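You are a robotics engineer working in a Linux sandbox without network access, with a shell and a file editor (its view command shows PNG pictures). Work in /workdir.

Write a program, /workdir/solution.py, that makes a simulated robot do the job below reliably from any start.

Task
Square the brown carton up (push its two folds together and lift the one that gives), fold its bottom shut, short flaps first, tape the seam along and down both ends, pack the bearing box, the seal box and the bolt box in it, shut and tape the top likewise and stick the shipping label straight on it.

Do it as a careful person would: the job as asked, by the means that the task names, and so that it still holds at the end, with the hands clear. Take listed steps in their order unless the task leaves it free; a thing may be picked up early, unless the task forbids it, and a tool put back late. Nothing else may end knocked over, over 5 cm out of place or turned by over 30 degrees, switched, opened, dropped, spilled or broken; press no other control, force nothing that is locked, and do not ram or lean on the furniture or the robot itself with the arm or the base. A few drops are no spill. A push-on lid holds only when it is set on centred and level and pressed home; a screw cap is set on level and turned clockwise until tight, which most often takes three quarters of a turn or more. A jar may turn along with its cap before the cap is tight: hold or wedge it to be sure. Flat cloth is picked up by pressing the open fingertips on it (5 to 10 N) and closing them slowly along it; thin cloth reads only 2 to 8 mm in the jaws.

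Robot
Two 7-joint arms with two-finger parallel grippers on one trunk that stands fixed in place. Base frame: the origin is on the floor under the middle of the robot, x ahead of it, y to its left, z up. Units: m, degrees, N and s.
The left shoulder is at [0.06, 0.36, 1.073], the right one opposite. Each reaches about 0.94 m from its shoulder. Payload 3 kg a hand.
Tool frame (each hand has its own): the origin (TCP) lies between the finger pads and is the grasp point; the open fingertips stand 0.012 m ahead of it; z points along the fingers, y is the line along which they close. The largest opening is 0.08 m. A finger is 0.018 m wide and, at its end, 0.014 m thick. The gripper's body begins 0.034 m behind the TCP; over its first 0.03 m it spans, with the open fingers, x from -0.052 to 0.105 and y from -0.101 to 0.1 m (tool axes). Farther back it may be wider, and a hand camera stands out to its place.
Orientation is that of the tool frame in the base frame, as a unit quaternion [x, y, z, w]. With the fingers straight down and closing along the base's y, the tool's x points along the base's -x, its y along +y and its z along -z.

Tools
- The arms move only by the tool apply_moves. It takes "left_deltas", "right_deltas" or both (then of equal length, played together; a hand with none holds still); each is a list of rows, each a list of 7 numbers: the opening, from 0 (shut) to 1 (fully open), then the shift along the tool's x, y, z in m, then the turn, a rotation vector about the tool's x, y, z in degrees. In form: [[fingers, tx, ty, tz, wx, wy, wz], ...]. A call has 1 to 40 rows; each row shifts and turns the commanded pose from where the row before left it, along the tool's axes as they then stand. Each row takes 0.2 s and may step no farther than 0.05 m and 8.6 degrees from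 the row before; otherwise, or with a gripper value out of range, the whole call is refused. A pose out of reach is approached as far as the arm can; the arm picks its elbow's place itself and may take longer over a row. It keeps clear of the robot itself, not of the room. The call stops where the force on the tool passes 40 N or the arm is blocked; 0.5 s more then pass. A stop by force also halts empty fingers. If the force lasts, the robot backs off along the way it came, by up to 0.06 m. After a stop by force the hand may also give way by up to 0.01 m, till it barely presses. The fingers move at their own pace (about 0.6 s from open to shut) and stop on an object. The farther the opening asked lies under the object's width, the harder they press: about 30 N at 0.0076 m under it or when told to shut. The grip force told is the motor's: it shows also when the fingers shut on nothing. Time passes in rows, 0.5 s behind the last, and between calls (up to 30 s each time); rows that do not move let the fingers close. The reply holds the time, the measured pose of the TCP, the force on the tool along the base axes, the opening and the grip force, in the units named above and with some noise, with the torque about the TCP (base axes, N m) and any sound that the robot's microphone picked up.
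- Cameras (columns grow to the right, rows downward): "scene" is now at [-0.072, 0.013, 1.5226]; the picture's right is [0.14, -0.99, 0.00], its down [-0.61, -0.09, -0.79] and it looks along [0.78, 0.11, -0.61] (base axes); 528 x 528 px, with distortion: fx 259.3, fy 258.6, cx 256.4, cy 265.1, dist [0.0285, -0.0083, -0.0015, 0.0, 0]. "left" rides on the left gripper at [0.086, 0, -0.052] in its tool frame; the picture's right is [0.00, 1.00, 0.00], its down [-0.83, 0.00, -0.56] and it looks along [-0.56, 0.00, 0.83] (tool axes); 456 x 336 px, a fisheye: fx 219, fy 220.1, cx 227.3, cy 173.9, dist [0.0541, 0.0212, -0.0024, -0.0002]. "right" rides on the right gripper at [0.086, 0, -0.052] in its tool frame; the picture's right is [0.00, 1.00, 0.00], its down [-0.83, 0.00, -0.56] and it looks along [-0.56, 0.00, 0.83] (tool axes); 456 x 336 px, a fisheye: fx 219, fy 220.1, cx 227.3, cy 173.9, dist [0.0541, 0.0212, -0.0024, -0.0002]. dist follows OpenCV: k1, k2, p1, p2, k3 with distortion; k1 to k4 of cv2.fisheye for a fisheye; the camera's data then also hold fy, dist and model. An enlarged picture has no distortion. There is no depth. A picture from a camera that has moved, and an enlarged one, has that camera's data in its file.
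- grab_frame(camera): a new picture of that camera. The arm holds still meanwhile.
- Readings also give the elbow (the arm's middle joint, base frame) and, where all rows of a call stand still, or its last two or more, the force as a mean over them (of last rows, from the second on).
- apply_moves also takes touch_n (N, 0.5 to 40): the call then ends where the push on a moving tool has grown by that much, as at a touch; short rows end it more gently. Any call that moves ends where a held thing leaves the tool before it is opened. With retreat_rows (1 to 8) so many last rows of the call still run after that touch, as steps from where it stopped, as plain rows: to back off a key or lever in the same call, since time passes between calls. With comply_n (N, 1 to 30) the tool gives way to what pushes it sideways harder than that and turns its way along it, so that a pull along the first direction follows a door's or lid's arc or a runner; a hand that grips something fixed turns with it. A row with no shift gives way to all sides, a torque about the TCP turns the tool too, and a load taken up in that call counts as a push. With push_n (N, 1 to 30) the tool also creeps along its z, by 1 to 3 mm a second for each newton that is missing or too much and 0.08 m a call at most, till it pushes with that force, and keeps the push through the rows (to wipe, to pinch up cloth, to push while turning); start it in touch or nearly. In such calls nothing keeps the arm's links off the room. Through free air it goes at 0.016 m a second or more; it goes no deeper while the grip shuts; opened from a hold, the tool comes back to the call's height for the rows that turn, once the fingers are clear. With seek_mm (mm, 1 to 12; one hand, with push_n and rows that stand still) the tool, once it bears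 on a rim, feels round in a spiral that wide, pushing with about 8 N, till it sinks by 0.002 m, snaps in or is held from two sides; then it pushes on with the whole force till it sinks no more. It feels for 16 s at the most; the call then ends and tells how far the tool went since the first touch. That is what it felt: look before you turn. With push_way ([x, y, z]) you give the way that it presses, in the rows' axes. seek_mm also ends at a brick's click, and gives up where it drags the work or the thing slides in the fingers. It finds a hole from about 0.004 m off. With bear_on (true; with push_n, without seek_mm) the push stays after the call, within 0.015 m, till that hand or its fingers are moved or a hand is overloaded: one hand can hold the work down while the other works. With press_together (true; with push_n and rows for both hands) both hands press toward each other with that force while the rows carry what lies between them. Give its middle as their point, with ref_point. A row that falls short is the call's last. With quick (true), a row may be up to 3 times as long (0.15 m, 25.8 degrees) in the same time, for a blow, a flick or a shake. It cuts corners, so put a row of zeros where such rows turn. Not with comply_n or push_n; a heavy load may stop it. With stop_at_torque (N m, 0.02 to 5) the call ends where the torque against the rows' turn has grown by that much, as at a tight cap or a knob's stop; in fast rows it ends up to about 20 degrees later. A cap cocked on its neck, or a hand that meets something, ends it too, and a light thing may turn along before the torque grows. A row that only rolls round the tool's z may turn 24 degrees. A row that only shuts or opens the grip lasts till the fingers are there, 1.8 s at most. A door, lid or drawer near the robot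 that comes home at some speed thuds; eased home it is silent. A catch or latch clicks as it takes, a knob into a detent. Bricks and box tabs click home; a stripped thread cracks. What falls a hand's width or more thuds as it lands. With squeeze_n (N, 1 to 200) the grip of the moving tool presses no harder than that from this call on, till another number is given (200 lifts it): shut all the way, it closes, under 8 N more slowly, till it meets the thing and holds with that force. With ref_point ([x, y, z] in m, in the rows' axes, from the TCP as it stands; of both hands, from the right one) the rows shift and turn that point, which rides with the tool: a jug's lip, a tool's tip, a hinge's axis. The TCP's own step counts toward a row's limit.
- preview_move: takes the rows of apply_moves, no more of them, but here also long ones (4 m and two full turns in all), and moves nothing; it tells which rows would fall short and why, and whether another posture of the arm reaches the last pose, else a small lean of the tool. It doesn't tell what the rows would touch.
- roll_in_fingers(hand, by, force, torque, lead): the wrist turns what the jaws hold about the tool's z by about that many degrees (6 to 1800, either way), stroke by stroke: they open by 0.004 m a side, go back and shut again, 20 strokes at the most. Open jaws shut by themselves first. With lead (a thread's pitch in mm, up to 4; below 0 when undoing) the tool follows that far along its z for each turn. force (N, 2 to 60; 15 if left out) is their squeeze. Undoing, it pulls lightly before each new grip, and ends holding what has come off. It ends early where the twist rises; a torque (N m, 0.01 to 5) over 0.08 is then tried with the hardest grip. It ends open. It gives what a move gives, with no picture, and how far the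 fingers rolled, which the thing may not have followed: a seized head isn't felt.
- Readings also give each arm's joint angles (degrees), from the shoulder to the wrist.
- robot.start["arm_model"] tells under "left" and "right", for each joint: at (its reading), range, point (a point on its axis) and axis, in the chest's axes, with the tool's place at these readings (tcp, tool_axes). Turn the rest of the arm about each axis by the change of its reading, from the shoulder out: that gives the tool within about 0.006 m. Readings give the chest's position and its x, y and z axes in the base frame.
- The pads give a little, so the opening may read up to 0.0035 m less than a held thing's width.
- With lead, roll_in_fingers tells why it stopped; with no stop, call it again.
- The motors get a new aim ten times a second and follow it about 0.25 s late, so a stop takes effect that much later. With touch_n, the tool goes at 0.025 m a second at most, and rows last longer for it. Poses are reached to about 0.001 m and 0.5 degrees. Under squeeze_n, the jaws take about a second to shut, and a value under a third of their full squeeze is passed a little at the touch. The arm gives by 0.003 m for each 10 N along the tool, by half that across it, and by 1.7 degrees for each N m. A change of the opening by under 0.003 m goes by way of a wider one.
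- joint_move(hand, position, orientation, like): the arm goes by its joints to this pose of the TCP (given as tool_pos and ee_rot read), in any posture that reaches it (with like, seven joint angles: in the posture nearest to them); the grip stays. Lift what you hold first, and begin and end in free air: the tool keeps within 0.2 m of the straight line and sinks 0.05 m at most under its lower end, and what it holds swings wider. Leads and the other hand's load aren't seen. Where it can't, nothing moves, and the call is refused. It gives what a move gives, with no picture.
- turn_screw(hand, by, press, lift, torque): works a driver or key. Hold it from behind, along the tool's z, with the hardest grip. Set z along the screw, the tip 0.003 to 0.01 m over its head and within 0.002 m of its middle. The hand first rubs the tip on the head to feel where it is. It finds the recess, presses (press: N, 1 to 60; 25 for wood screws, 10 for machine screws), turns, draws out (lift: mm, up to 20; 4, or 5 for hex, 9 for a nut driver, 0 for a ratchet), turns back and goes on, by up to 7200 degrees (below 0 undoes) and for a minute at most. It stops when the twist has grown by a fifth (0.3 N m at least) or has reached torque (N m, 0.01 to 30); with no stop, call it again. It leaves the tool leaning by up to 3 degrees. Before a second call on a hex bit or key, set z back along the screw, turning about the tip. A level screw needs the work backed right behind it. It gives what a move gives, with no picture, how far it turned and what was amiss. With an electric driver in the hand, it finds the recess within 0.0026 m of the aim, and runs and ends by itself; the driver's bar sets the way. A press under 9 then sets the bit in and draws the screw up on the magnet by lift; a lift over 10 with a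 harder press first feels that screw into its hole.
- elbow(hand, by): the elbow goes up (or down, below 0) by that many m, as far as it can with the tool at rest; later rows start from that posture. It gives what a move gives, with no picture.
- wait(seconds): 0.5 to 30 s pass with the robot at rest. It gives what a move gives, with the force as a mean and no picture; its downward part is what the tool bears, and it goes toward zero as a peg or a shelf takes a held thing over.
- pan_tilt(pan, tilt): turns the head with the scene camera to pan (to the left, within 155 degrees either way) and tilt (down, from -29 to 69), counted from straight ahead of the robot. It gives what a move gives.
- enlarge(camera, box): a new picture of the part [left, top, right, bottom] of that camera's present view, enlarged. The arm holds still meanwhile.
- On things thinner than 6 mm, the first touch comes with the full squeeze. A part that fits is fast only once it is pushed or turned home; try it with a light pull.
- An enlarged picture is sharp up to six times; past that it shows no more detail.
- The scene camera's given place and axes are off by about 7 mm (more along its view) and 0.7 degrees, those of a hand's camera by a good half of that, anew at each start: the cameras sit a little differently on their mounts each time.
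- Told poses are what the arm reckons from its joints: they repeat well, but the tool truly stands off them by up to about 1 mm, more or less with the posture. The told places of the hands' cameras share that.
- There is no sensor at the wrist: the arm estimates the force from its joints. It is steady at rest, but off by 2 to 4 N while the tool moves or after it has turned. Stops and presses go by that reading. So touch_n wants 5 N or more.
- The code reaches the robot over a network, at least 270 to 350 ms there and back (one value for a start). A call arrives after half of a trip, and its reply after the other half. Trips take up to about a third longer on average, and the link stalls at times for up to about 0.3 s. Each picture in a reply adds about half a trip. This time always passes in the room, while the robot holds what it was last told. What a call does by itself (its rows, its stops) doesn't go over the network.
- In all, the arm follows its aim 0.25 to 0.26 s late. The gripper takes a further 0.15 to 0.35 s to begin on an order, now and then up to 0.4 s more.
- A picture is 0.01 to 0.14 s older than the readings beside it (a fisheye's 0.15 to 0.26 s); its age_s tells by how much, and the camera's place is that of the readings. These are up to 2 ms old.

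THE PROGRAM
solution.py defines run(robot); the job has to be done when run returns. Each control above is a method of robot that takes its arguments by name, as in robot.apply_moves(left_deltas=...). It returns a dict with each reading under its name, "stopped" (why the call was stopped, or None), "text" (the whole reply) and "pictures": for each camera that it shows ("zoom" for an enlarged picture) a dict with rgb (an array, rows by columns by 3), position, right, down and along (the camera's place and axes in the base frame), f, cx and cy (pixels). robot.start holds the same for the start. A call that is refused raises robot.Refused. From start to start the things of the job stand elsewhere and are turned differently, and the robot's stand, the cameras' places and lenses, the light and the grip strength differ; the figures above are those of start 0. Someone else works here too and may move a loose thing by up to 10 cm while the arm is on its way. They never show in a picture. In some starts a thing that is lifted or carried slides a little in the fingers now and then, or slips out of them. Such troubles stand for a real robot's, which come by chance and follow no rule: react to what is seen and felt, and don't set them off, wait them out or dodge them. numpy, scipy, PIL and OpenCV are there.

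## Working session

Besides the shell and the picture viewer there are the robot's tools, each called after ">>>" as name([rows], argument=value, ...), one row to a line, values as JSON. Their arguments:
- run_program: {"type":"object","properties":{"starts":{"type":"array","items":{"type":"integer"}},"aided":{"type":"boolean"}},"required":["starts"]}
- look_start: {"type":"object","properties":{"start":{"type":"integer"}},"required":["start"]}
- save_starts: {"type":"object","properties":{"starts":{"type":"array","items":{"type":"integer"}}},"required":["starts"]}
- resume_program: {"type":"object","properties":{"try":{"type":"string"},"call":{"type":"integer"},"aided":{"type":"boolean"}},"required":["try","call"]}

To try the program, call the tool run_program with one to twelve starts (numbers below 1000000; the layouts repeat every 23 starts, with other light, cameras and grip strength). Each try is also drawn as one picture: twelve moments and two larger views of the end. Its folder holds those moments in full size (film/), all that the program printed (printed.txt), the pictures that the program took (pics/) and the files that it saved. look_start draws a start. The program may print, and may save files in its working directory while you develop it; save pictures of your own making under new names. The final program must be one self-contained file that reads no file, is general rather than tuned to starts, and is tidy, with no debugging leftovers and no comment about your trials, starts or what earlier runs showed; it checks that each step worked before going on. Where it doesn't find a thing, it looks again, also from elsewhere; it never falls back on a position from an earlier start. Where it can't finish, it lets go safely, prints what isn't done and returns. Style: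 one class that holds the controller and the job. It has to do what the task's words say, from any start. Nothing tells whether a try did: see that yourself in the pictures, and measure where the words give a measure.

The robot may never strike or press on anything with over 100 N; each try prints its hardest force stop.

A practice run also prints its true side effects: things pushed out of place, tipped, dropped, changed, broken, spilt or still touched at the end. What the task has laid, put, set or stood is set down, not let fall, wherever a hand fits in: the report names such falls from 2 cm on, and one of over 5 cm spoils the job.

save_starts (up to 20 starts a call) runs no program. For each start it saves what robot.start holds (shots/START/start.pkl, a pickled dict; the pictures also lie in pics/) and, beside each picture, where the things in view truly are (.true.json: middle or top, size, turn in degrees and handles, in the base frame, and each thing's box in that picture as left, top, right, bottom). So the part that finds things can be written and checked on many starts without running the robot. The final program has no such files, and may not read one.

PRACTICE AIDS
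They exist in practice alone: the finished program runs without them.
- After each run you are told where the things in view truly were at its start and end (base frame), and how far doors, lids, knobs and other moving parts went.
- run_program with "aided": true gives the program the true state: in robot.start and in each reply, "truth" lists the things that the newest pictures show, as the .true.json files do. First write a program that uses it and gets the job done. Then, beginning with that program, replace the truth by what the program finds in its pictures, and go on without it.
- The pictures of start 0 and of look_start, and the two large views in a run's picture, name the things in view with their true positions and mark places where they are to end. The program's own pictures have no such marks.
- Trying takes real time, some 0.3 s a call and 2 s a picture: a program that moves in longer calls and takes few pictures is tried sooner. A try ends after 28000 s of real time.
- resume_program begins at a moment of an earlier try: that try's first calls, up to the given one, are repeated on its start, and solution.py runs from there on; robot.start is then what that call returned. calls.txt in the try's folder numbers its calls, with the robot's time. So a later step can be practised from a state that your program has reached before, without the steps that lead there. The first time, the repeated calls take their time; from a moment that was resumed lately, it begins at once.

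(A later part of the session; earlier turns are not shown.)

```bash
cd /workdir; wc -l src/*.py; cat src/a_head.py
```

```text
  216 src/a_head.py
   64 src/b_arm.py
  279 src/c_vision.py
  136 src/d_ctrl.py
    0 src/e_see.py
  215 src/f_carton.py
   96 src/g_tape.py
  122 src/h_pack.py
   69 src/i_label.py
   21 src/j_job.py
  136 src/z_dev.py
 1354 total
"""Set up, tape, pack, shut and label a carton with a two-armed robot.

Lengths are in metres and angles in degrees, in the robot's base frame.  A pose is a pair of
a position and a matrix whose columns are the tool's axes.  The carton's `bearing` is the
direction across its seam: 0 when the seam runs from left to right, 90 when it runs ahead.
"""
import itertools
import math

import cv2
import numpy as np
from scipy.spatial.transform import Rotation

X, Y, Z = np.eye(3)
HANDS = ("left", "right")

# The bench: its height, how far left the arms may go, and where the carton is worked on.
TABLE = 0.74
BENCH_DEPTH, BENCH_SPAN = (0.5, 1.02), (-0.6, 0.6)
LEFT_LIMIT = 0.50
FULL_STRETCH = 0.712
WORK_SPOT = np.array([0.66, -0.06, 0.0])
PACKING_SPOT = np.array([0.648, -0.052, 0.0])
TAPING_BEARING = 60.0

# The carton, measured between its folds, and the height of its upper long flaps' hinges.
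LENGTH, WIDTH, HEIGHT, FLAP, BOARD = 0.21, 0.15, 0.101, 0.075, 0.0036
SHORT_FLAP_DROP, SLOT = 0.004, 0.003
RIM_BOTTOM_UP, RIM_UPRIGHT = 0.9165, 0.8435
CREASE_TIME = 12.0

# What is packed, from the bottom of the pile up: length, width and height.
BOXES = {"bearing box": (0.056, 0.056, 0.024), "seal box": (0.052, 0.052, 0.020), "bolt box": (0.085, 0.045, 0.034)}
PICKING_SPOT = np.array([0.73, 0.20, 0.0])
PILE_OFFSET = 0.008

# The label and its feeder, in axes at the label's middle: x from its free end to the feeder's back.
LABEL_LENGTH, LABEL_WIDTH, LABEL_HEIGHT = 0.114, 0.076, 0.815
STRIP, PINCH_DEPTH, LABEL_OFFSET = LABEL_LENGTH / 3, 0.015, 0.035
FEEDER_OFFSET, FEEDER_SIZE = 0.026, (0.118, 0.120, 0.075)

# The hand: fingertip ahead of the tool point, half a finger's width, a pad's thickness.
TIP, HALF_FINGER, PAD, SPAN = 0.012, 0.009, 0.014, 0.08

# The forearm as balls: how far each lies back from the wrist's joint, and aside along that joint's axis.
FOREARM_BALLS, FOREARM_RADIUS = ((0, 0), (0, 0.045), (0, 0.09), (0.07, 0.07), (0.14, 0.05), (0.2, 0)), 0.056

# The tape gun, in axes at its grasp point: x to its nose, z up as it lies on the table.
ROLLER, ROLLER_RADIUS = np.array([0.175, -0.033, 0.0]), 0.012
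HANDLE, HANDLE_SIZE = np.array([-0.0545, 0.0, 0.0]), np.array([0.127, 0.021, 0.028])
HUB, HUB_RADIUS, HANDLE_HEIGHT = np.array([0.07, 0.026, 0.023]), 0.0367, 0.769
GUN_PITCH, FIRST_WALL_LEAN, LAST_WALL_LEAN = -7, 57, -80

# Seeing: the mesh of a search, and the shares of an outline that make a good and a usable fit.
CELL, GOOD_FIT, FAIR_FIT = 0.003, 0.85, 0.6

# Arm postures that keep the joints off their stops and the arms apart through each step.
POSTURES = {
    "park": ((10, 0, 10, 115, 0, 65, -45), (5, 0, 10, 115, 0, 65, -45)),
    "flat": ((8, 16, 13, 93, -4, 72, -67), (-5, 10, 15, 101, -3, 70, -78)),
    "tip": ((60, 7, -40, 118, 80, 35, -143), (91, 26, -93, 122, 91, 65, -151)),
    "short": ((13, 13, 3, 103, 45, 61, -6), (10, 10, -8, 105, 40, 68, -12)),
    "slide": (None, (10, 10, 15, 102, 0, 70, -100)),
    "long": ((-7, 28, 40, 81, -18, 77, -81), (81, 26, -87, 112, 60, 68, -94)),
    "turn": ((28, 50, -36, 64, 66, 100, -139), (62, -7, -51, 140, 77, 19, -118)),
    "spread": ((21, 26, 7, 97, 13, 51, -71), (10, 22, 10, 105, 4, 49, -70)),
}


# ---------------------------------------------------------------------------- geometry

def vec(*values):
    return np.array(values, float)


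def unit(vector):
    return vector / np.linalg.norm(vector)


def sin(degrees):
    return math.sin(math.radians(degrees))


def cos(degrees):
    return math.cos(math.radians(degrees))


def heading(degrees):
    return vec(cos(degrees), sin(degrees), 0)


def rotation(axis, degrees):
    return Rotation.from_rotvec(unit(axis) * math.radians(degrees)).as_matrix()


def wrap(degrees, period=360.0):
    return (degrees + period / 2) % period - period / 2


def at_height(point, height):
    return vec(point[0], point[1], height)


def shifted(pose, shift):
    return pose[0] + shift, pose[1]


def lifted(pose, height):
    return at_height(pose[0], height), pose[1]


def leaning(side, lean=0.0, up=Z):
    """Tool axes with the fingers against `up`, the camera toward `side` and the wrist leaning there."""
    z = -(side * sin(lean) + up * cos(lean))
    x = side * cos(lean) - up * sin(lean)
    return np.column_stack([x, np.cross(z, x), z])


def fingertips(point, axes, offset=0.0):
    """The pose that has the fingers' end faces on `point`, `offset` along tool x from their middle."""
    return point - axes @ vec(offset, 0, TIP), axes


def steps_between(start, goal, step, turn):
    angle = math.degrees(Rotation.from_matrix(start[1].T @ goal[1]).magnitude())
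    return max(1, math.ceil(max(np.linalg.norm(goal[0] - start[0]) / step, angle / turn) - 1e-6))


def interpolate(start, goal, count):
    twist = Rotation.from_matrix(start[1].T @ goal[1]).as_rotvec()
    return [(start[0] + (goal[0] - start[0]) * k, start[1] @ Rotation.from_rotvec(twist * k).as_matrix())
            for k in np.arange(1, count + 1) / count]


def densify(way, step=0.03, turn=8.0):
    path = way[:1]
    for start, goal in zip(way, way[1:]):
        path += interpolate(start, goal, steps_between(start, goal, step, turn))
    return path


def flap_axes(outward, fold, up=Z):
    """The direction from a flap's hinge to its edge, and its outer normal; it stands at fold 0."""
    return up * cos(fold) - outward * sin(fold), outward * cos(fold) + up * sin(fold)


def on_flap_edge(hinge, outward, fold, lean, press):
    """The fingers' end faces bearing down on a flap's edge, which pins the carton to the table."""
    along, normal = flap_axes(outward, fold)
    return fingertips(hinge + along * (FLAP - press) + normal * BOARD, leaning(outward, lean))


def on_flap_face(hinge, outward, fold, radius, axes, gap=0.0):
    """The shut fingertips against a flap's outer face, `radius` from its hinge."""
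    along, normal = flap_axes(outward, fold)
    reach = HALF_FINGER * abs(axes[:, 0] @ normal) + PAD * abs(axes[:, 1] @ normal)
    return fingertips(hinge + along * radius + normal * (BOARD + gap + reach), axes)


def clamp(centre, across, half, pitch):
    """Both hands on opposite walls, `half` from the centre, the wrists pitched toward the robot."""
    up = Z * cos(pitch) + np.cross(Z, across) * sin(pitch)
    return [fingertips(centre + side * half, leaning(side, 45, up), -HALF_FINGER) for side in (across, -across)]


def fold_pinch(middle, bearing, angle, press=None):
    """Both hands on the two outer folds of the carton while it is opened to `angle`.

    It rests on its lowest fold.  At first only the left fold is lifted, then the hands level out.
    """
    level = math.degrees(math.atan2(LENGTH * sin(angle), WIDTH + LENGTH * cos(angle)))
    roll = level * np.interp(angle, [12, 45], [0, 1])
    if press is None:
        press = np.interp(angle, [9, 25, 45], [0.012, 0.007, 0.003])
    side = heading(bearing + 90)
    left = (side * cos(angle - roll) + Z * sin(angle - roll)) * LENGTH
    right = (Z * sin(roll) - side * cos(roll)) * WIDTH
    lowest = at_height(middle - (left + right) / 2, TABLE + BOARD + np.interp(angle, [12, 45], [0, 0.004]))
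    outside = unit(left - right) * (BOARD * sin(angle / 2) - 0.0005 - press)
    contact = vec(-HALF_FINGER, 0, np.interp(angle, [5, 30], [0.0045, 0]))
    poses = []
    for fold, axes in ((left + outside, leaning(side, np.interp(angle, [40, 110], [0, 25]))),
                       (right - outside, leaning(-side, np.interp(angle, [60, 110], [0, 10])))):
        point = lowest + fold - axes @ contact
        poses.append((at_height(point, max(point[2], TABLE + TIP + 0.001)), axes))
    return poses


def block(centre, bearing, size):
    """An upright solid standing on the table: its middle, its axes and its half sizes."""
    return at_height(centre, TABLE + size[2] / 2), rotation(Z, bearing), np.array(size) / 2


def hand_blocks(pose, opening):
    """The solids of a hand: body, rear boss, camera, its bracket, the wrist and the fingers."""
    parts = [((0, 0, -0.067), (0.019, 0.1, 0.033)), ((-0.04, 0, -0.064), (0.012, 0.017, 0.018)),
             ((0.091, 0, -0.0675), (0.017, 0.012, 0.0165)), ((0.05, 0, -0.085), (0.03, 0.012, 0.012)),
             ((0, 0, -0.135), (0.044, 0.044, 0.03))]
    for side in (1, -1):
        parts += [((0, side * (opening + PAD) / 2, -0.004), (HALF_FINGER, PAD / 2, 0.016)),
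                  ((0, side * (opening / 2 + 0.011), -0.027), (HALF_FINGER, 0.011, 0.007))]
    return [(pose[0] + pose[1] @ middle, pose[1], np.array(half)) for middle, half in parts]


def clearance(solids, obstacles):
    """The least gap between two sets of solids, by separating axes; below zero where they overlap."""
    least = math.inf
    for (middle, axes, half), (other, other_axes, other_half) in itertools.product(solids, obstacles):
        if np.linalg.norm(other - middle) - np.linalg.norm(half) - np.linalg.norm(other_half) > min(least, 0.03):
            continue
        ways = np.vstack([axes.T, other_axes.T, np.cross(axes.T[:, None], other_axes.T).reshape(9, 3)])
        lengths = np.linalg.norm(ways, axis=1)
        ways = ways[lengths > 0.01] / lengths[lengths > 0.01, None]
        least = min(least, np.max(np.abs(ways @ (other - middle)) - np.abs(ways @ axes) @ half
                                  - np.abs(ways @ other_axes) @ other_half))
    return least
```

```bash
cd /workdir; cat src/c_vision.py
```

```text
# ---------------------------------------------------------------------------- shapes of the things

def carton_boards(corners, axis, upper, lower):
    """Each wall with its upper and lower flap, round four inner corners at half height; long walls first."""
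    boards = []
    for index, (first, second) in enumerate(((0, 1), (2, 3), (1, 2), (3, 0))):
        span = corners[second] - corners[first]
        length, side = np.linalg.norm(span), unit(span)
        outward = np.cross(side, axis)
        middle, half = corners[first] + span / 2 + outward * BOARD / 2, HEIGHT / 2 - SHORT_FLAP_DROP * (index > 1)
        boards.append((middle, np.column_stack([axis, outward, side]), vec(half, BOARD / 2, (length - SLOT) / 2)))
        for up, folds in ((axis, upper), (-axis, lower)):
            edge, normal = flap_axes(outward, folds[index], up)
            boards.append((middle + up * half + edge * FLAP / 2, np.column_stack([edge, normal, side]),
                           vec(FLAP / 2, BOARD / 2, length / 2 - SLOT)))
    return boards


def lying_shape(x, y, bearing, shear):
    """The carton on one long wall, opened to `shear`: 0 is flat and 90 is square."""
    side = heading(bearing + 90)
    rise = (Z * sin(shear) - side * cos(shear)) * WIDTH
    left, right = (at_height(vec(x, y, 0) + (side * sign * LENGTH - rise) / 2, TABLE + BOARD) for sign in (1, -1))
    return carton_boards([left, right, right + rise, left + rise], -heading(bearing), [0] * 4, [0] * 4)


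def standing_shape(rim, x, y, bearing, shear, *folds):
    """The carton with its upper flaps at their folds; bottom up, it stands on its other flaps."""
    middle, along, across = vec(x, y, rim - HEIGHT / 2), heading(bearing + 90), heading(bearing + 90 - shear)
    corners = [middle + (along * a * LENGTH + across * b * WIDTH) / 2 for a, b in ((1, -1), (-1, -1), (-1, 1), (1, 1))]
    return carton_boards(corners, Z, folds, [0 if rim == RIM_BOTTOM_UP else 90] * 4)


def gun_shape(point, axes):
    """The blue parts of the tape gun: its handle, then its roll's hub as a star of bars."""
    bar = HUB_RADIUS * vec(0.994, 0.198, 0.03)
    return [(point + axes @ HANDLE, axes, HANDLE_SIZE / 2),
            *[(point + axes @ HUB, axes @ rotation(Z, angle), bar) for angle in np.arange(0, 180, 22.5)]]


def label_shape(x, y, bearing):
    return [(vec(x, y, LABEL_HEIGHT), rotation(Z, bearing), vec(LABEL_LENGTH / 2, LABEL_WIDTH / 2, 0.0002))]


def feeder_shape(x, y, bearing):
    return [block(vec(x, y, 0) + heading(bearing) * FEEDER_OFFSET, bearing, FEEDER_SIZE)]


# ---------------------------------------------------------------------------- pictures

def remounted(view, mount):
    """A view with its camera shifted (m) and turned (rad) by the errors of its mount."""
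    return dict(view, position=view["position"] + view["axes"] @ mount[:3],
                axes=view["axes"] @ Rotation.from_rotvec(mount[3:]).as_matrix())


def project(view, points):
    """Where points fall in a hand camera's fisheye picture."""
    local = (points - view["position"]) @ view["axes"]
    radius = np.hypot(local[..., 0], local[..., 1]) + 1e-9
    angle = np.arctan2(radius, local[..., 2])
    bent = angle * np.polyval([*view["dist"][::-1], 1], np.minimum(angle, 1.6) ** 2)
    return local[..., :2] * (bent / radius)[..., None] * view["focal"] + view["centre"]


def sample(image, pixels):
    """An image's values at an array (rows, columns, 2) of places between its pixels."""
    return cv2.remap(image, pixels.astype(np.float32), None, cv2.INTER_LINEAR)


def bench_grid(height, span=BENCH_SPAN):
    return np.stack(np.meshgrid(np.arange(*BENCH_DEPTH, CELL), np.arange(*span, CELL), height, indexing="ij"), -1)[:, :, 0]


def log_colours(rgb):
    return np.log(cv2.GaussianBlur(rgb, (0, 0), 0.7) + 4)


def on_bench(view, image):
    """The values that an image has where the view shows the bench, or what stands on it."""
    pixels = project(view, bench_grid(TABLE)[20:-25:3, 25:-25:3])
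    return sample(image, pixels)[sample(view["above hand"], pixels) > 0.99]


def bench_grey(view):
    """The bench's colour, which tells the camera's colour cast: the commonest that is not warm like cardboard."""
    shades = on_bench(view, log_colours(view["rgb"]))
    warmth = shades[:, 0] - shades[:, 2]
    return np.median(shades[np.abs(warmth - np.percentile(warmth, 15)) < 0.08], axis=0)


def colour_layers(view, grey):
    """How much each pixel has of each thing's colour, from 0 to 1."""
    def ramp(values, low, high):
        return np.clip((values - low) / (high - low), 0, 1)

    def without_print(layer):
        return cv2.morphologyEx(layer, cv2.MORPH_CLOSE, np.ones((5, 5)))

    red, green, blue = np.moveaxis(log_colours(view["rgb"]) - grey, 2, 0)
    pale = ramp(np.maximum(np.abs(red - green), np.abs(blue - green)), 0.25, 0.12)
    bench = pale * (np.abs(green - np.percentile(on_bench(view, green), 60) + 0.03) < 0.3)
    level = cv2.GaussianBlur(bench * green, (0, 0), 25) / (cv2.GaussianBlur(bench, (0, 0), 25) + 1e-4)
    white = ramp(green - level, 0.12, 0.28) * pale
    hues = (ramp(blue - red, 0.25, 0.55), ramp(green - np.maximum(red, blue), 0.15, 0.35),
            ramp(2 * (red - green) - (red - blue), 0.25, 0.55))
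    return {"carton": ramp(red - blue, 0.22, 0.4), "tape": ramp(red - blue, 0.7, 0.9), "tape gun": hues[0],
            "label": without_print(white),
            **{name: without_print(np.maximum(hue, 0.7 * white)) for name, hue in zip(BOXES, hues)}}


def first_hit(origin, points, solids):
    """Where the sight line to each point first meets a solid, as a share of the way to the point."""
    nearest = np.full(len(points), np.inf)
    for middle, axes, half in solids:
        start, way = (origin - middle) @ axes, (points - origin) @ axes + 1e-12
        low, high = (-half - start) / way, (half - start) / way
        enter, leave = np.minimum(low, high).max(axis=1), np.maximum(low, high).min(axis=1)
        nearest = np.where((enter < leave) & (enter > 0), np.minimum(nearest, enter), nearest)
    return nearest


def in_sight(view, points):
    return ((sample(view["field"], project(view, points)[None])[0] > 0.99)
            & (first_hit(view["position"], points, view["screens"]) > 1))


def edge_marks(solids, spacing):
    """Marks along the edges of solids: each mark's solid, its place in half sizes, and its edge's axis."""
    marks = []
    for index, (_, _, half) in enumerate(solids):
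        for axis in range(3):
            count = int(2 * half[axis] / spacing)
            marks += [(index, (*corner[:axis], (2 * k + 1) / count - 1, *corner[axis:]), axis)
                      for corner in itertools.product((1, -1), repeat=2) for k in range(count)]
    return [np.array(column) for column in zip(*marks)]


def marked_points(solids, owners, places):
    middles, axes, halves = (np.array(column)[owners] for column in zip(*solids))
    return middles + np.einsum("nij,nj->ni", axes, places * halves)


def outline(view, solids, marks):
    """The marks on the solids' outline in a view, their pixels, the outward normals there and the metres a pixel."""
    def covered(rays):
        return np.isfinite(first_hit(view["position"], rays, solids))

    owners, places, directions = marks
    points = marked_points(solids, owners, places)
    along = np.array([axes for _, axes, _ in solids])[owners, :, directions]
    aside = np.cross(along, points - view["position"]) * 0.001
    left, right = covered(points + aside), covered(points - aside)
    aside[left] *= -1
    chosen = np.flatnonzero((left != right) & ~covered(points + aside * 16) & in_sight(view, points))
    points = points[chosen]
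    pixels = project(view, points)
    tangents = project(view, points + along[chosen] * 0.001) - pixels
    normals = tangents[:, ::-1] * (1, -1) / (np.linalg.norm(tangents, axis=1, keepdims=True) + 1e-9)
    normals *= np.sign((normals * (project(view, points + aside[chosen]) - pixels)).sum(axis=1))[:, None]
    return chosen, pixels, normals, np.linalg.norm(points - view["position"], axis=1) / view["focal"][0]


def find_edges(view, colour, pixels, normals, reach):
    """How far out along each normal a colour ends, in pixels, and whether it ends there at all."""
    offsets = np.arange(-reach - 3, reach + 3.1, 0.5)
    lines = [pixels[:, None] + normals[:, None] * offsets[:, None] + normals[:, None, ::-1] * (slide, -slide)
             for slide in (-1.5, 0, 1.5)]
    share, rgb = (np.mean([sample(view[layer], line) for line in lines], axis=0) for layer in (colour, "rgb"))
    drop, contrast = share[:, :-8] - share[:, 8:], np.linalg.norm(rgb[:, 3:-5] - rgb[:, 5:-3], axis=2)
    offsets = offsets[4:-4]
    best = np.argmax(drop * np.exp(-0.5 * (offsets / reach) ** 2), axis=1)
    contrast *= np.abs(offsets - offsets[best][:, None]) <= 2
    weights = np.maximum(contrast - 0.6 * contrast.max(axis=1, keepdims=True), 0) + 1e-9
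    return weights @ offsets / weights.sum(axis=1), drop[np.arange(len(best)), best] > 0.35


def fit_outline(scene, colour, guess, spread, reaches=(0.016, 0.01, 0.006, 0.004, 0.003, 0.003), spacing=0.008):
    """Lay a shape's outline on the edges of a colour; scene(*values) gives the views and the shape.

    `spread` is how far each value may be off its guess.  Gives the values, and the share of the
    outline that then lies on an edge.
    """
    guess, spread = np.array(guess, float), np.array(spread, float)
    marks, change, agreement = edge_marks(scene(*guess)[1], spacing), np.zeros(len(guess)), 0.0
    for reach in reaches:
        views, solids = scene(*guess + change * spread)
        nudged = [scene(*guess + (change + nudge) * spread) for nudge in np.eye(len(guess)) * 0.01]
        slopes, misses, total = [], [], 0
        for index, view in enumerate(views):
            chosen, pixels, normals, sizes = outline(view, solids, marks)
            if len(chosen):
                offsets, found = find_edges(view, colour, pixels, normals, max(2, round(reach / np.median(sizes))))
                moved = [project(others[index], marked_points(shape, marks[0][chosen], marks[1][chosen])) - pixels
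                         for others, shape in nudged]
                slopes += list(np.einsum("knj,nj,n->nk", moved, normals, sizes)[found] / 0.01)
                misses += list((offsets * sizes)[found])
                total += len(chosen)
        if len(misses) < 10:
            return guess, 0.0
        slopes, misses, step = np.array(slopes), np.array(misses), np.zeros(len(guess))
        for scale in np.geomspace(reach, max(reach / 5, 0.001), 8):
            weighted = slopes.T / (scale ** 2 + (misses - slopes @ step) ** 2)
            step = np.linalg.solve(weighted @ slopes + np.eye(len(guess)), weighted @ misses - change)
        change += step
        agreement = np.sum(np.abs(misses - slopes @ step) < 0.0025) / total
    return guess + change * spread, agreement


def search(views, colour, solids, heights, bearings, span=BENCH_SPAN):
    """The place and bearing at which a colour best fills the solids' footprint at all `heights`, and only that."""
    layers = []
    for view, height in itertools.product(views, heights):
        pixels = project(view, bench_grid(height, span))
        layers.append(np.where(sample(view["above hand"], pixels) > 0.99, sample(view[colour], pixels), np.nan))
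    corners = np.array([[middle + axes @ (half * (a, b, 0)) for a, b in ((1, 1), (1, -1), (-1, -1), (-1, 1))]
                        for middle, axes, half in solids])
    size, best = int(np.linalg.norm(corners[..., :2], axis=2).max() / CELL) + 5, (-math.inf,)
    plan = np.pad(np.nan_to_num(np.fmin.reduce(layers), nan=0.25).astype(np.float32), size)
    for bearing in bearings:
        inside = np.zeros((2 * size + 1, 2 * size + 1), np.float32)
        for polygon in corners @ rotation(Z, bearing).T:
            cv2.fillConvexPoly(inside, np.round(polygon[:, 1::-1] / CELL + size).astype(np.int32), 1)
        around = cv2.dilate(inside, np.ones((9, 9))) - inside
        scores = cv2.matchTemplate(plan, inside / inside.sum() - around / around.sum() * 0.7, cv2.TM_CCORR)
        row, column = np.unravel_index(scores.argmax(), scores.shape)
        best = max(best, (scores[row, column], BENCH_DEPTH[0] + row * CELL, span[0] + column * CELL, bearing))
    return best[1:]


# ---------------------------------------------------------------------------- making things out in views

def best_fit(fits):
    """The first of some fits that agrees well, else the best of them."""
    best = (None, -1.0)
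    for fit in fits:
        best = max(best, fit, key=lambda pair: pair[1])
        if best[1] > GOOD_FIT:
            break
    return best


def make_out_lying(views, expected):
    """The lying carton's x, y, bearing and shear."""
    def fit(shear):
        top = TABLE + BOARD + WIDTH * sin(shear)
        width, heights = (LENGTH, (TABLE, (TABLE + top) / 2, top)) if shear > 45 else (LENGTH + WIDTH, (top,))
        place = search(views, "carton", [block(0 * X, 0, (HEIGHT + 2 * FLAP, width, 0))], heights, range(-45, 46, 3))
        return fit_outline(lambda *values: (views, lying_shape(*values)), "carton", (*place, shear), (0.02, 0.02, 5, 10))

    return best_fit(fit(shear) for shear in (expected, 2, 85, 20, 65, 40, 110))


def make_out_standing(views, rim, expected):
    """The standing carton's x, y, bearing, shear and folds; a flap that makes no outline keeps its expected fold."""
    def fit(guess, **options):
        return fit_outline(lambda *values: (views, standing_shape(rim, *values)), "carton", guess,
                           (0.02, 0.02, 5, 2, 8, 8, 8, 8), **options)

    body = block(0 * X, 0, (WIDTH + BOARD, LENGTH + BOARD, 0))
    place = search(views, "carton", [body], np.linspace(TABLE, rim, 4), range(-44, 136, 4))
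    values, agreement = fit((*place, 90, *expected))
    for flap in range(4, 8):
        if agreement < GOOD_FIT:
            trials = [fit([*values[:flap], fold, *values[flap + 1:]], reaches=(0.012, 0.004), spacing=0.016)
                      for fold in (-40, -20, 0, 25, 55, 90)]
            better = fit(max(trials, key=lambda trial: trial[1])[0], reaches=(0.006, 0.004, 0.003))
            if better[1] > agreement + 0.02:
                values, agreement = better
    return values, agreement


def make_out_thing(views, colour, shape, heights, bearings, span):
    """The x, y and bearing of a small thing that lies on the bench; shape(x, y, bearing) gives its solids."""
    place = search(views, colour, shape(0, 0, 0), heights, bearings, span)
    return fit_outline(lambda *values: (views, shape(*values)), colour, place, (0.01, 0.01, 8),
                       reaches=(0.008, 0.005, 0.004, 0.003), spacing=0.004)
```

```bash
cd /workdir; cat src/b_arm.py src/d_ctrl.py src/j_job.py
```

```text
# ---------------------------------------------------------------------------- arm kinematics

def arm_places(model, joints):
    """Tool position, tool axes, joint points and joint axes (chest frame) for many postures."""
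    count = len(joints)
    turn, shift = np.tile(np.eye(3), (count, 1, 1)), np.zeros((count, 3))
    points, axes = np.empty((count, 7, 3)), np.empty((count, 7, 3))
    for i, (point, axis) in enumerate(zip(np.array(model["point"]), np.array(model["axis"]))):
        points[:, i], axes[:, i] = turn @ point + shift, turn @ axis
        step = Rotation.from_rotvec(np.outer(np.radians(joints[:, i] - model["at"][i]), unit(axis))).as_matrix()
        shift = shift + np.einsum("nij,nj->ni", turn, point - step @ point)
        turn = turn @ step
    return turn @ np.array(model["tcp"]) + shift, turn @ np.array(model["tool_axes"]).T, points, axes


def follow(model, joints, pose, rounds):
    """Take many postures to a pose by least joint motion, as the robot does with its rows."""
    low, high = np.array(model["range"]).T
    for remaining in range(rounds, -1, -1):
        tool, tool_axes, points, axes = arm_places(model, joints)
        twist = Rotation.from_matrix(pose[1] @ tool_axes.transpose(0, 2, 1)).as_rotvec()
        error = np.hstack([pose[0] - tool, 0.3 * twist])
        miss = np.linalg.norm(error, axis=1)
        if not remaining:
            return joints, miss
        error *= np.minimum(1, 0.15 / np.maximum(miss, 1e-9))[:, None]
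        jacobian = np.concatenate([np.cross(axes, tool[:, None] - points), 0.3 * axes], axis=2)
        pull = np.linalg.solve(jacobian.transpose(0, 2, 1) @ jacobian + 2e-4 * np.eye(6), error[..., None])
        joints = np.clip(joints + np.degrees((jacobian @ pull)[..., 0]), low, high)


def best_posture(model, path, present, solids):
    """The posture from which an arm best follows a path (chest frame), and its margin in degrees."""
    low, high = np.array(model["range"]).T
    seeds = np.random.default_rng(0).uniform(np.maximum(low, [-100, -40, -120, 60, -150, -20, -200]),
                                             np.minimum(high, [100, 90, 120, 150, 150, 140, 110]), (200, 7))
    joints, miss = follow(model, seeds, path[0], 30)
    joints = joints[miss < 0.0005]
    if not len(joints):
        return None, -math.inf
    first = joints = joints[np.unique(np.round(joints / 12), axis=0, return_index=True)[1]]
    outward = np.sign(model["point"][0][1])

    def room(postures):
        _, _, points, axes = arm_places(model, postures)
        elbow = points[:, 3]
        forearm = [points[:, 5] + axes[:, 4] * back - axes[:, 5] * aside * outward for back, aside in FOREARM_BALLS]
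        gaps = [np.linalg.norm(np.maximum(np.abs((ball - middle) @ sides) - half, 0), axis=1) - FOREARM_RADIUS
                for ball in forearm for middle, sides, half in solids]
        return np.minimum.reduce([np.minimum(postures - low, high - postures).min(axis=1), 2 * (postures[:, 3] - 33),
                                  700 * (LEFT_LIMIT - points[:, 3:, 1].max(axis=1)), *[1000 * gap for gap in gaps],
                                  400 * (outward * elbow[:, 1] - 0.08), 400 * (elbow[:, 2] + 0.08)])

    margin = np.full(len(first), 25.0)
    for share in np.linspace(0.2, 0.8, 4):
        margin = np.minimum(margin, room(present + (first - present) * share) + 10)
    for pose in path:
        before = joints
        joints, miss = follow(model, joints, pose, 3)
        margin = np.minimum.reduce([margin, room(joints), 30 - 15000 * miss, 55 - np.abs(joints - before).max(axis=1)])
    best = np.argmax(margin - 0.01 * np.linalg.norm(first - present, axis=1))
    return first[best], margin[best]


class CartonJob:
    """The controller of the two arms and their cameras, and the job that is done with them."""

    def __init__(self, robot):
        self.robot = robot
        self.state = robot.start
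        self.models = robot.start["arm_model"]
        self.aim = {hand: self.measured(hand) for hand in HANDS}
        self.jaws = {hand: 1.0 for hand in HANDS}
        self.parked = set()
        self.heard = []
        self.centre, self.bearing, self.rim = WORK_SPOT.copy(), 0.0, RIM_BOTTOM_UP
        self.shear = 90.0
        self.folds = np.zeros(4)
        self.gun_rest = None
        self.gun_hold = None
        self.boxes = {}
        self.packed = []
        self.label = None
        self.label_hold = None

    # ------------------------------------------------------------------------ motion

    def call(self, control, **arguments):
        """Use one of the robot's controls and keep its readings and the sounds that it heard."""
        try:
            reply = getattr(self.robot, control)(**arguments)
        except self.robot.Refused as refusal:
            raise RuntimeError(f"{control} was refused: {refusal}") from refusal
        if "left_tool_pos" in reply:
            self.state = reply
        for line in reply["text"].splitlines():
            if line.startswith("heard:"):
                self.heard += [sound.strip() for sound in line[len("heard:"):].split(",")]
        return reply

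    def measured(self, hand):
        return np.array(self.state[hand + "_tool_pos"]), Rotation.from_quat(self.state[hand + "_ee_rot"]).as_matrix()

    def opening(self, hand):
        return self.state[hand + "_opening"]

    def give(self, hand):
        """How far a hand is held off its aim by what it touches."""
        return self.measured(hand)[0] - self.aim[hand][0]

    def row_to(self, hand, pose):
        """The row that takes a hand's aim to a pose, rounded as the robot rounds it so that no error adds up."""
        point, axes = self.aim[hand]
        shift = np.round(axes.T @ (pose[0] - point), 4)
        turn = np.round(Rotation.from_matrix(axes.T @ pose[1]).as_rotvec(degrees=True), 1)
        self.aim[hand] = point + axes @ shift, axes @ Rotation.from_rotvec(turn, degrees=True).as_matrix()
        return [self.jaws[hand], *shift.tolist(), *turn.tolist()]

    def move(self, left=None, right=None, step=0.04, turn=8.0, jaws=None, **options):
        """Lead one hand or both, in step with each other, through a pose or a list of poses."""
        ways = {hand: way if isinstance(way, list) else [way] for hand, way in zip(HANDS, (left, right)) if way}
        paths = {hand: [self.aim[hand]] for hand in ways}
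        for goals in zip(*ways.values()):
            count = max(steps_between(paths[hand][-1], goal, step, turn) for hand, goal in zip(ways, goals))
            for hand, goal in zip(ways, goals):
                paths[hand] += interpolate(paths[hand][-1], goal, count)
        self.parked -= set(ways)
        if jaws is not None:
            self.jaws.update(dict.fromkeys(ways, jaws))
        for first in range(0, len(paths[next(iter(ways))]) - 1, 40):
            rows = {hand + "_deltas": [self.row_to(hand, pose) for pose in path[first + 1:first + 41]]
                    for hand, path in paths.items()}
            reply = self.call("apply_moves", **rows, **options)
            if reply["stopped"] or "out of reach" in reply["text"]:
                self.aim.update({hand: self.measured(hand) for hand in ways})
                raise RuntimeError(reply["stopped"] or "a pose was out of reach")

    def move_both(self, *pairs, **options):
        self.move([pair[0] for pair in pairs], [pair[1] for pair in pairs], **options)

    def grip(self, hand, jaws):
        self.jaws[hand] = jaws
        self.call("apply_moves", **{hand + "_deltas": [[jaws, 0, 0, 0, 0, 0, 0]]})
        return self.opening(hand)

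    def swing_to(self, hand, pose, posture):
        """Take a hand through free air to a pose, by its joints and into a posture near the given one."""
        self.parked.discard(hand)
        reply = self.call("joint_move", hand=hand, position=pose[0].tolist(),
                          orientation=Rotation.from_matrix(pose[1]).as_quat().tolist(),
                          like=[float(angle) for angle in posture])
        if reply["stopped"]:
            self.aim[hand] = self.measured(hand)
            raise RuntimeError(reply["stopped"])
        self.aim[hand] = pose

    def begin(self, step, left=None, right=None, height=0.19):
        """Bring the hands high above the first poses of a step, in the postures that suit it."""
        hovers = {hand: lifted(pose, self.rim + height) for hand, pose in zip(HANDS, (left, right)) if pose}
        for hand, hover in hovers.items():
            aside = Y * (0.1 if hand == "left" else -0.1) * (len(hovers) - 1)
            self.swing_to(hand, shifted(hover, aside), POSTURES[step][HANDS.index(hand)])
        if len(hovers) == 2:
            self.move(**hovers)

    def plan(self, hand, way, obstacles=()):
        """The posture in which to begin a way, and the joints' margin along it."""
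        chest, axes = np.array(self.state["chest position"]), np.array(self.state["chest axes"])
        path = [(axes @ (point - chest), axes @ tool) for point, tool in densify(way)]
        solids = [(axes @ (middle - chest), axes @ sides, half) for middle, sides, half in obstacles]
        return best_posture(self.models[hand], path, np.array(self.state[hand + "_joint angles"]), solids)

    def stretch(self, hand, pose):
        """How far from its shoulder the wrist of an arm would be at a pose."""
        shoulder = np.array(self.state["chest position"]) + self.models[hand]["point"][0]
        to_shoulder = shoulder - (pose[0] - pose[1][:, 2] * 0.207)
        along = to_shoulder @ pose[1][:, 2]
        return math.hypot(along, math.sqrt(to_shoulder @ to_shoulder - along ** 2) - 0.088)

    def park(self, *hands):
        """Raise the hands clear of the carton and take them to where their cameras overlook it."""
        hands = [hand for hand in hands or HANDS if hand not in self.parked]
        low = {hand: lifted(self.aim[hand], self.rim + 0.17) for hand in hands
               if self.aim[hand][0][2] < self.rim + 0.16}
        if low:
            self.move(**low)
        for hand in hands:
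            side = heading(120 if hand == "left" else -120)
            self.swing_to(hand, (at_height(WORK_SPOT + side * 0.19, self.rim + 0.25), leaning(side, 8)),
                          POSTURES["park"][HANDS.index(hand)])
        wide = {hand: self.aim[hand] for hand in hands if self.jaws[hand] < 1}
        if wide:
            self.move(**wide, jaws=1.0)
        self.parked.update(hands)

    def stand_aside(self, hand):
        """Take a parked hand out of the other arm's way."""
        self.move(**{hand: shifted(self.aim[hand], vec(-0.03, 0.15 if hand == "left" else -0.15, 0))})

    # ------------------------------------------------------------------------ the job

    def steps(self):
        return [
            ("bringing the carton to the work spot", self.slide_flat_carton),
            ("opening the carton", self.open_carton),
            ("squaring its corners", self.true_corners),
            ("standing it bottom up", self.stand_bottom_up),
            ("folding the short bottom flaps", self.fold_short_flaps),
            ("folding the long bottom flaps", self.fold_long_flaps),
            ("taping the bottom", self.tape_seam),
            ("turning the carton upright", self.turn_upright),
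            ("spreading the top flaps", self.spread_flaps),
            *[(f"packing the {name}", lambda name=name: self.pack_box(name)) for name in BOXES],
            ("raising the top flaps", self.raise_long_flaps),
            ("folding the short top flaps", self.fold_short_flaps),
            ("folding the long top flaps", self.fold_long_flaps),
            ("taping the top", self.tape_seam),
            ("sticking the label on", self.stick_label),
        ]
```

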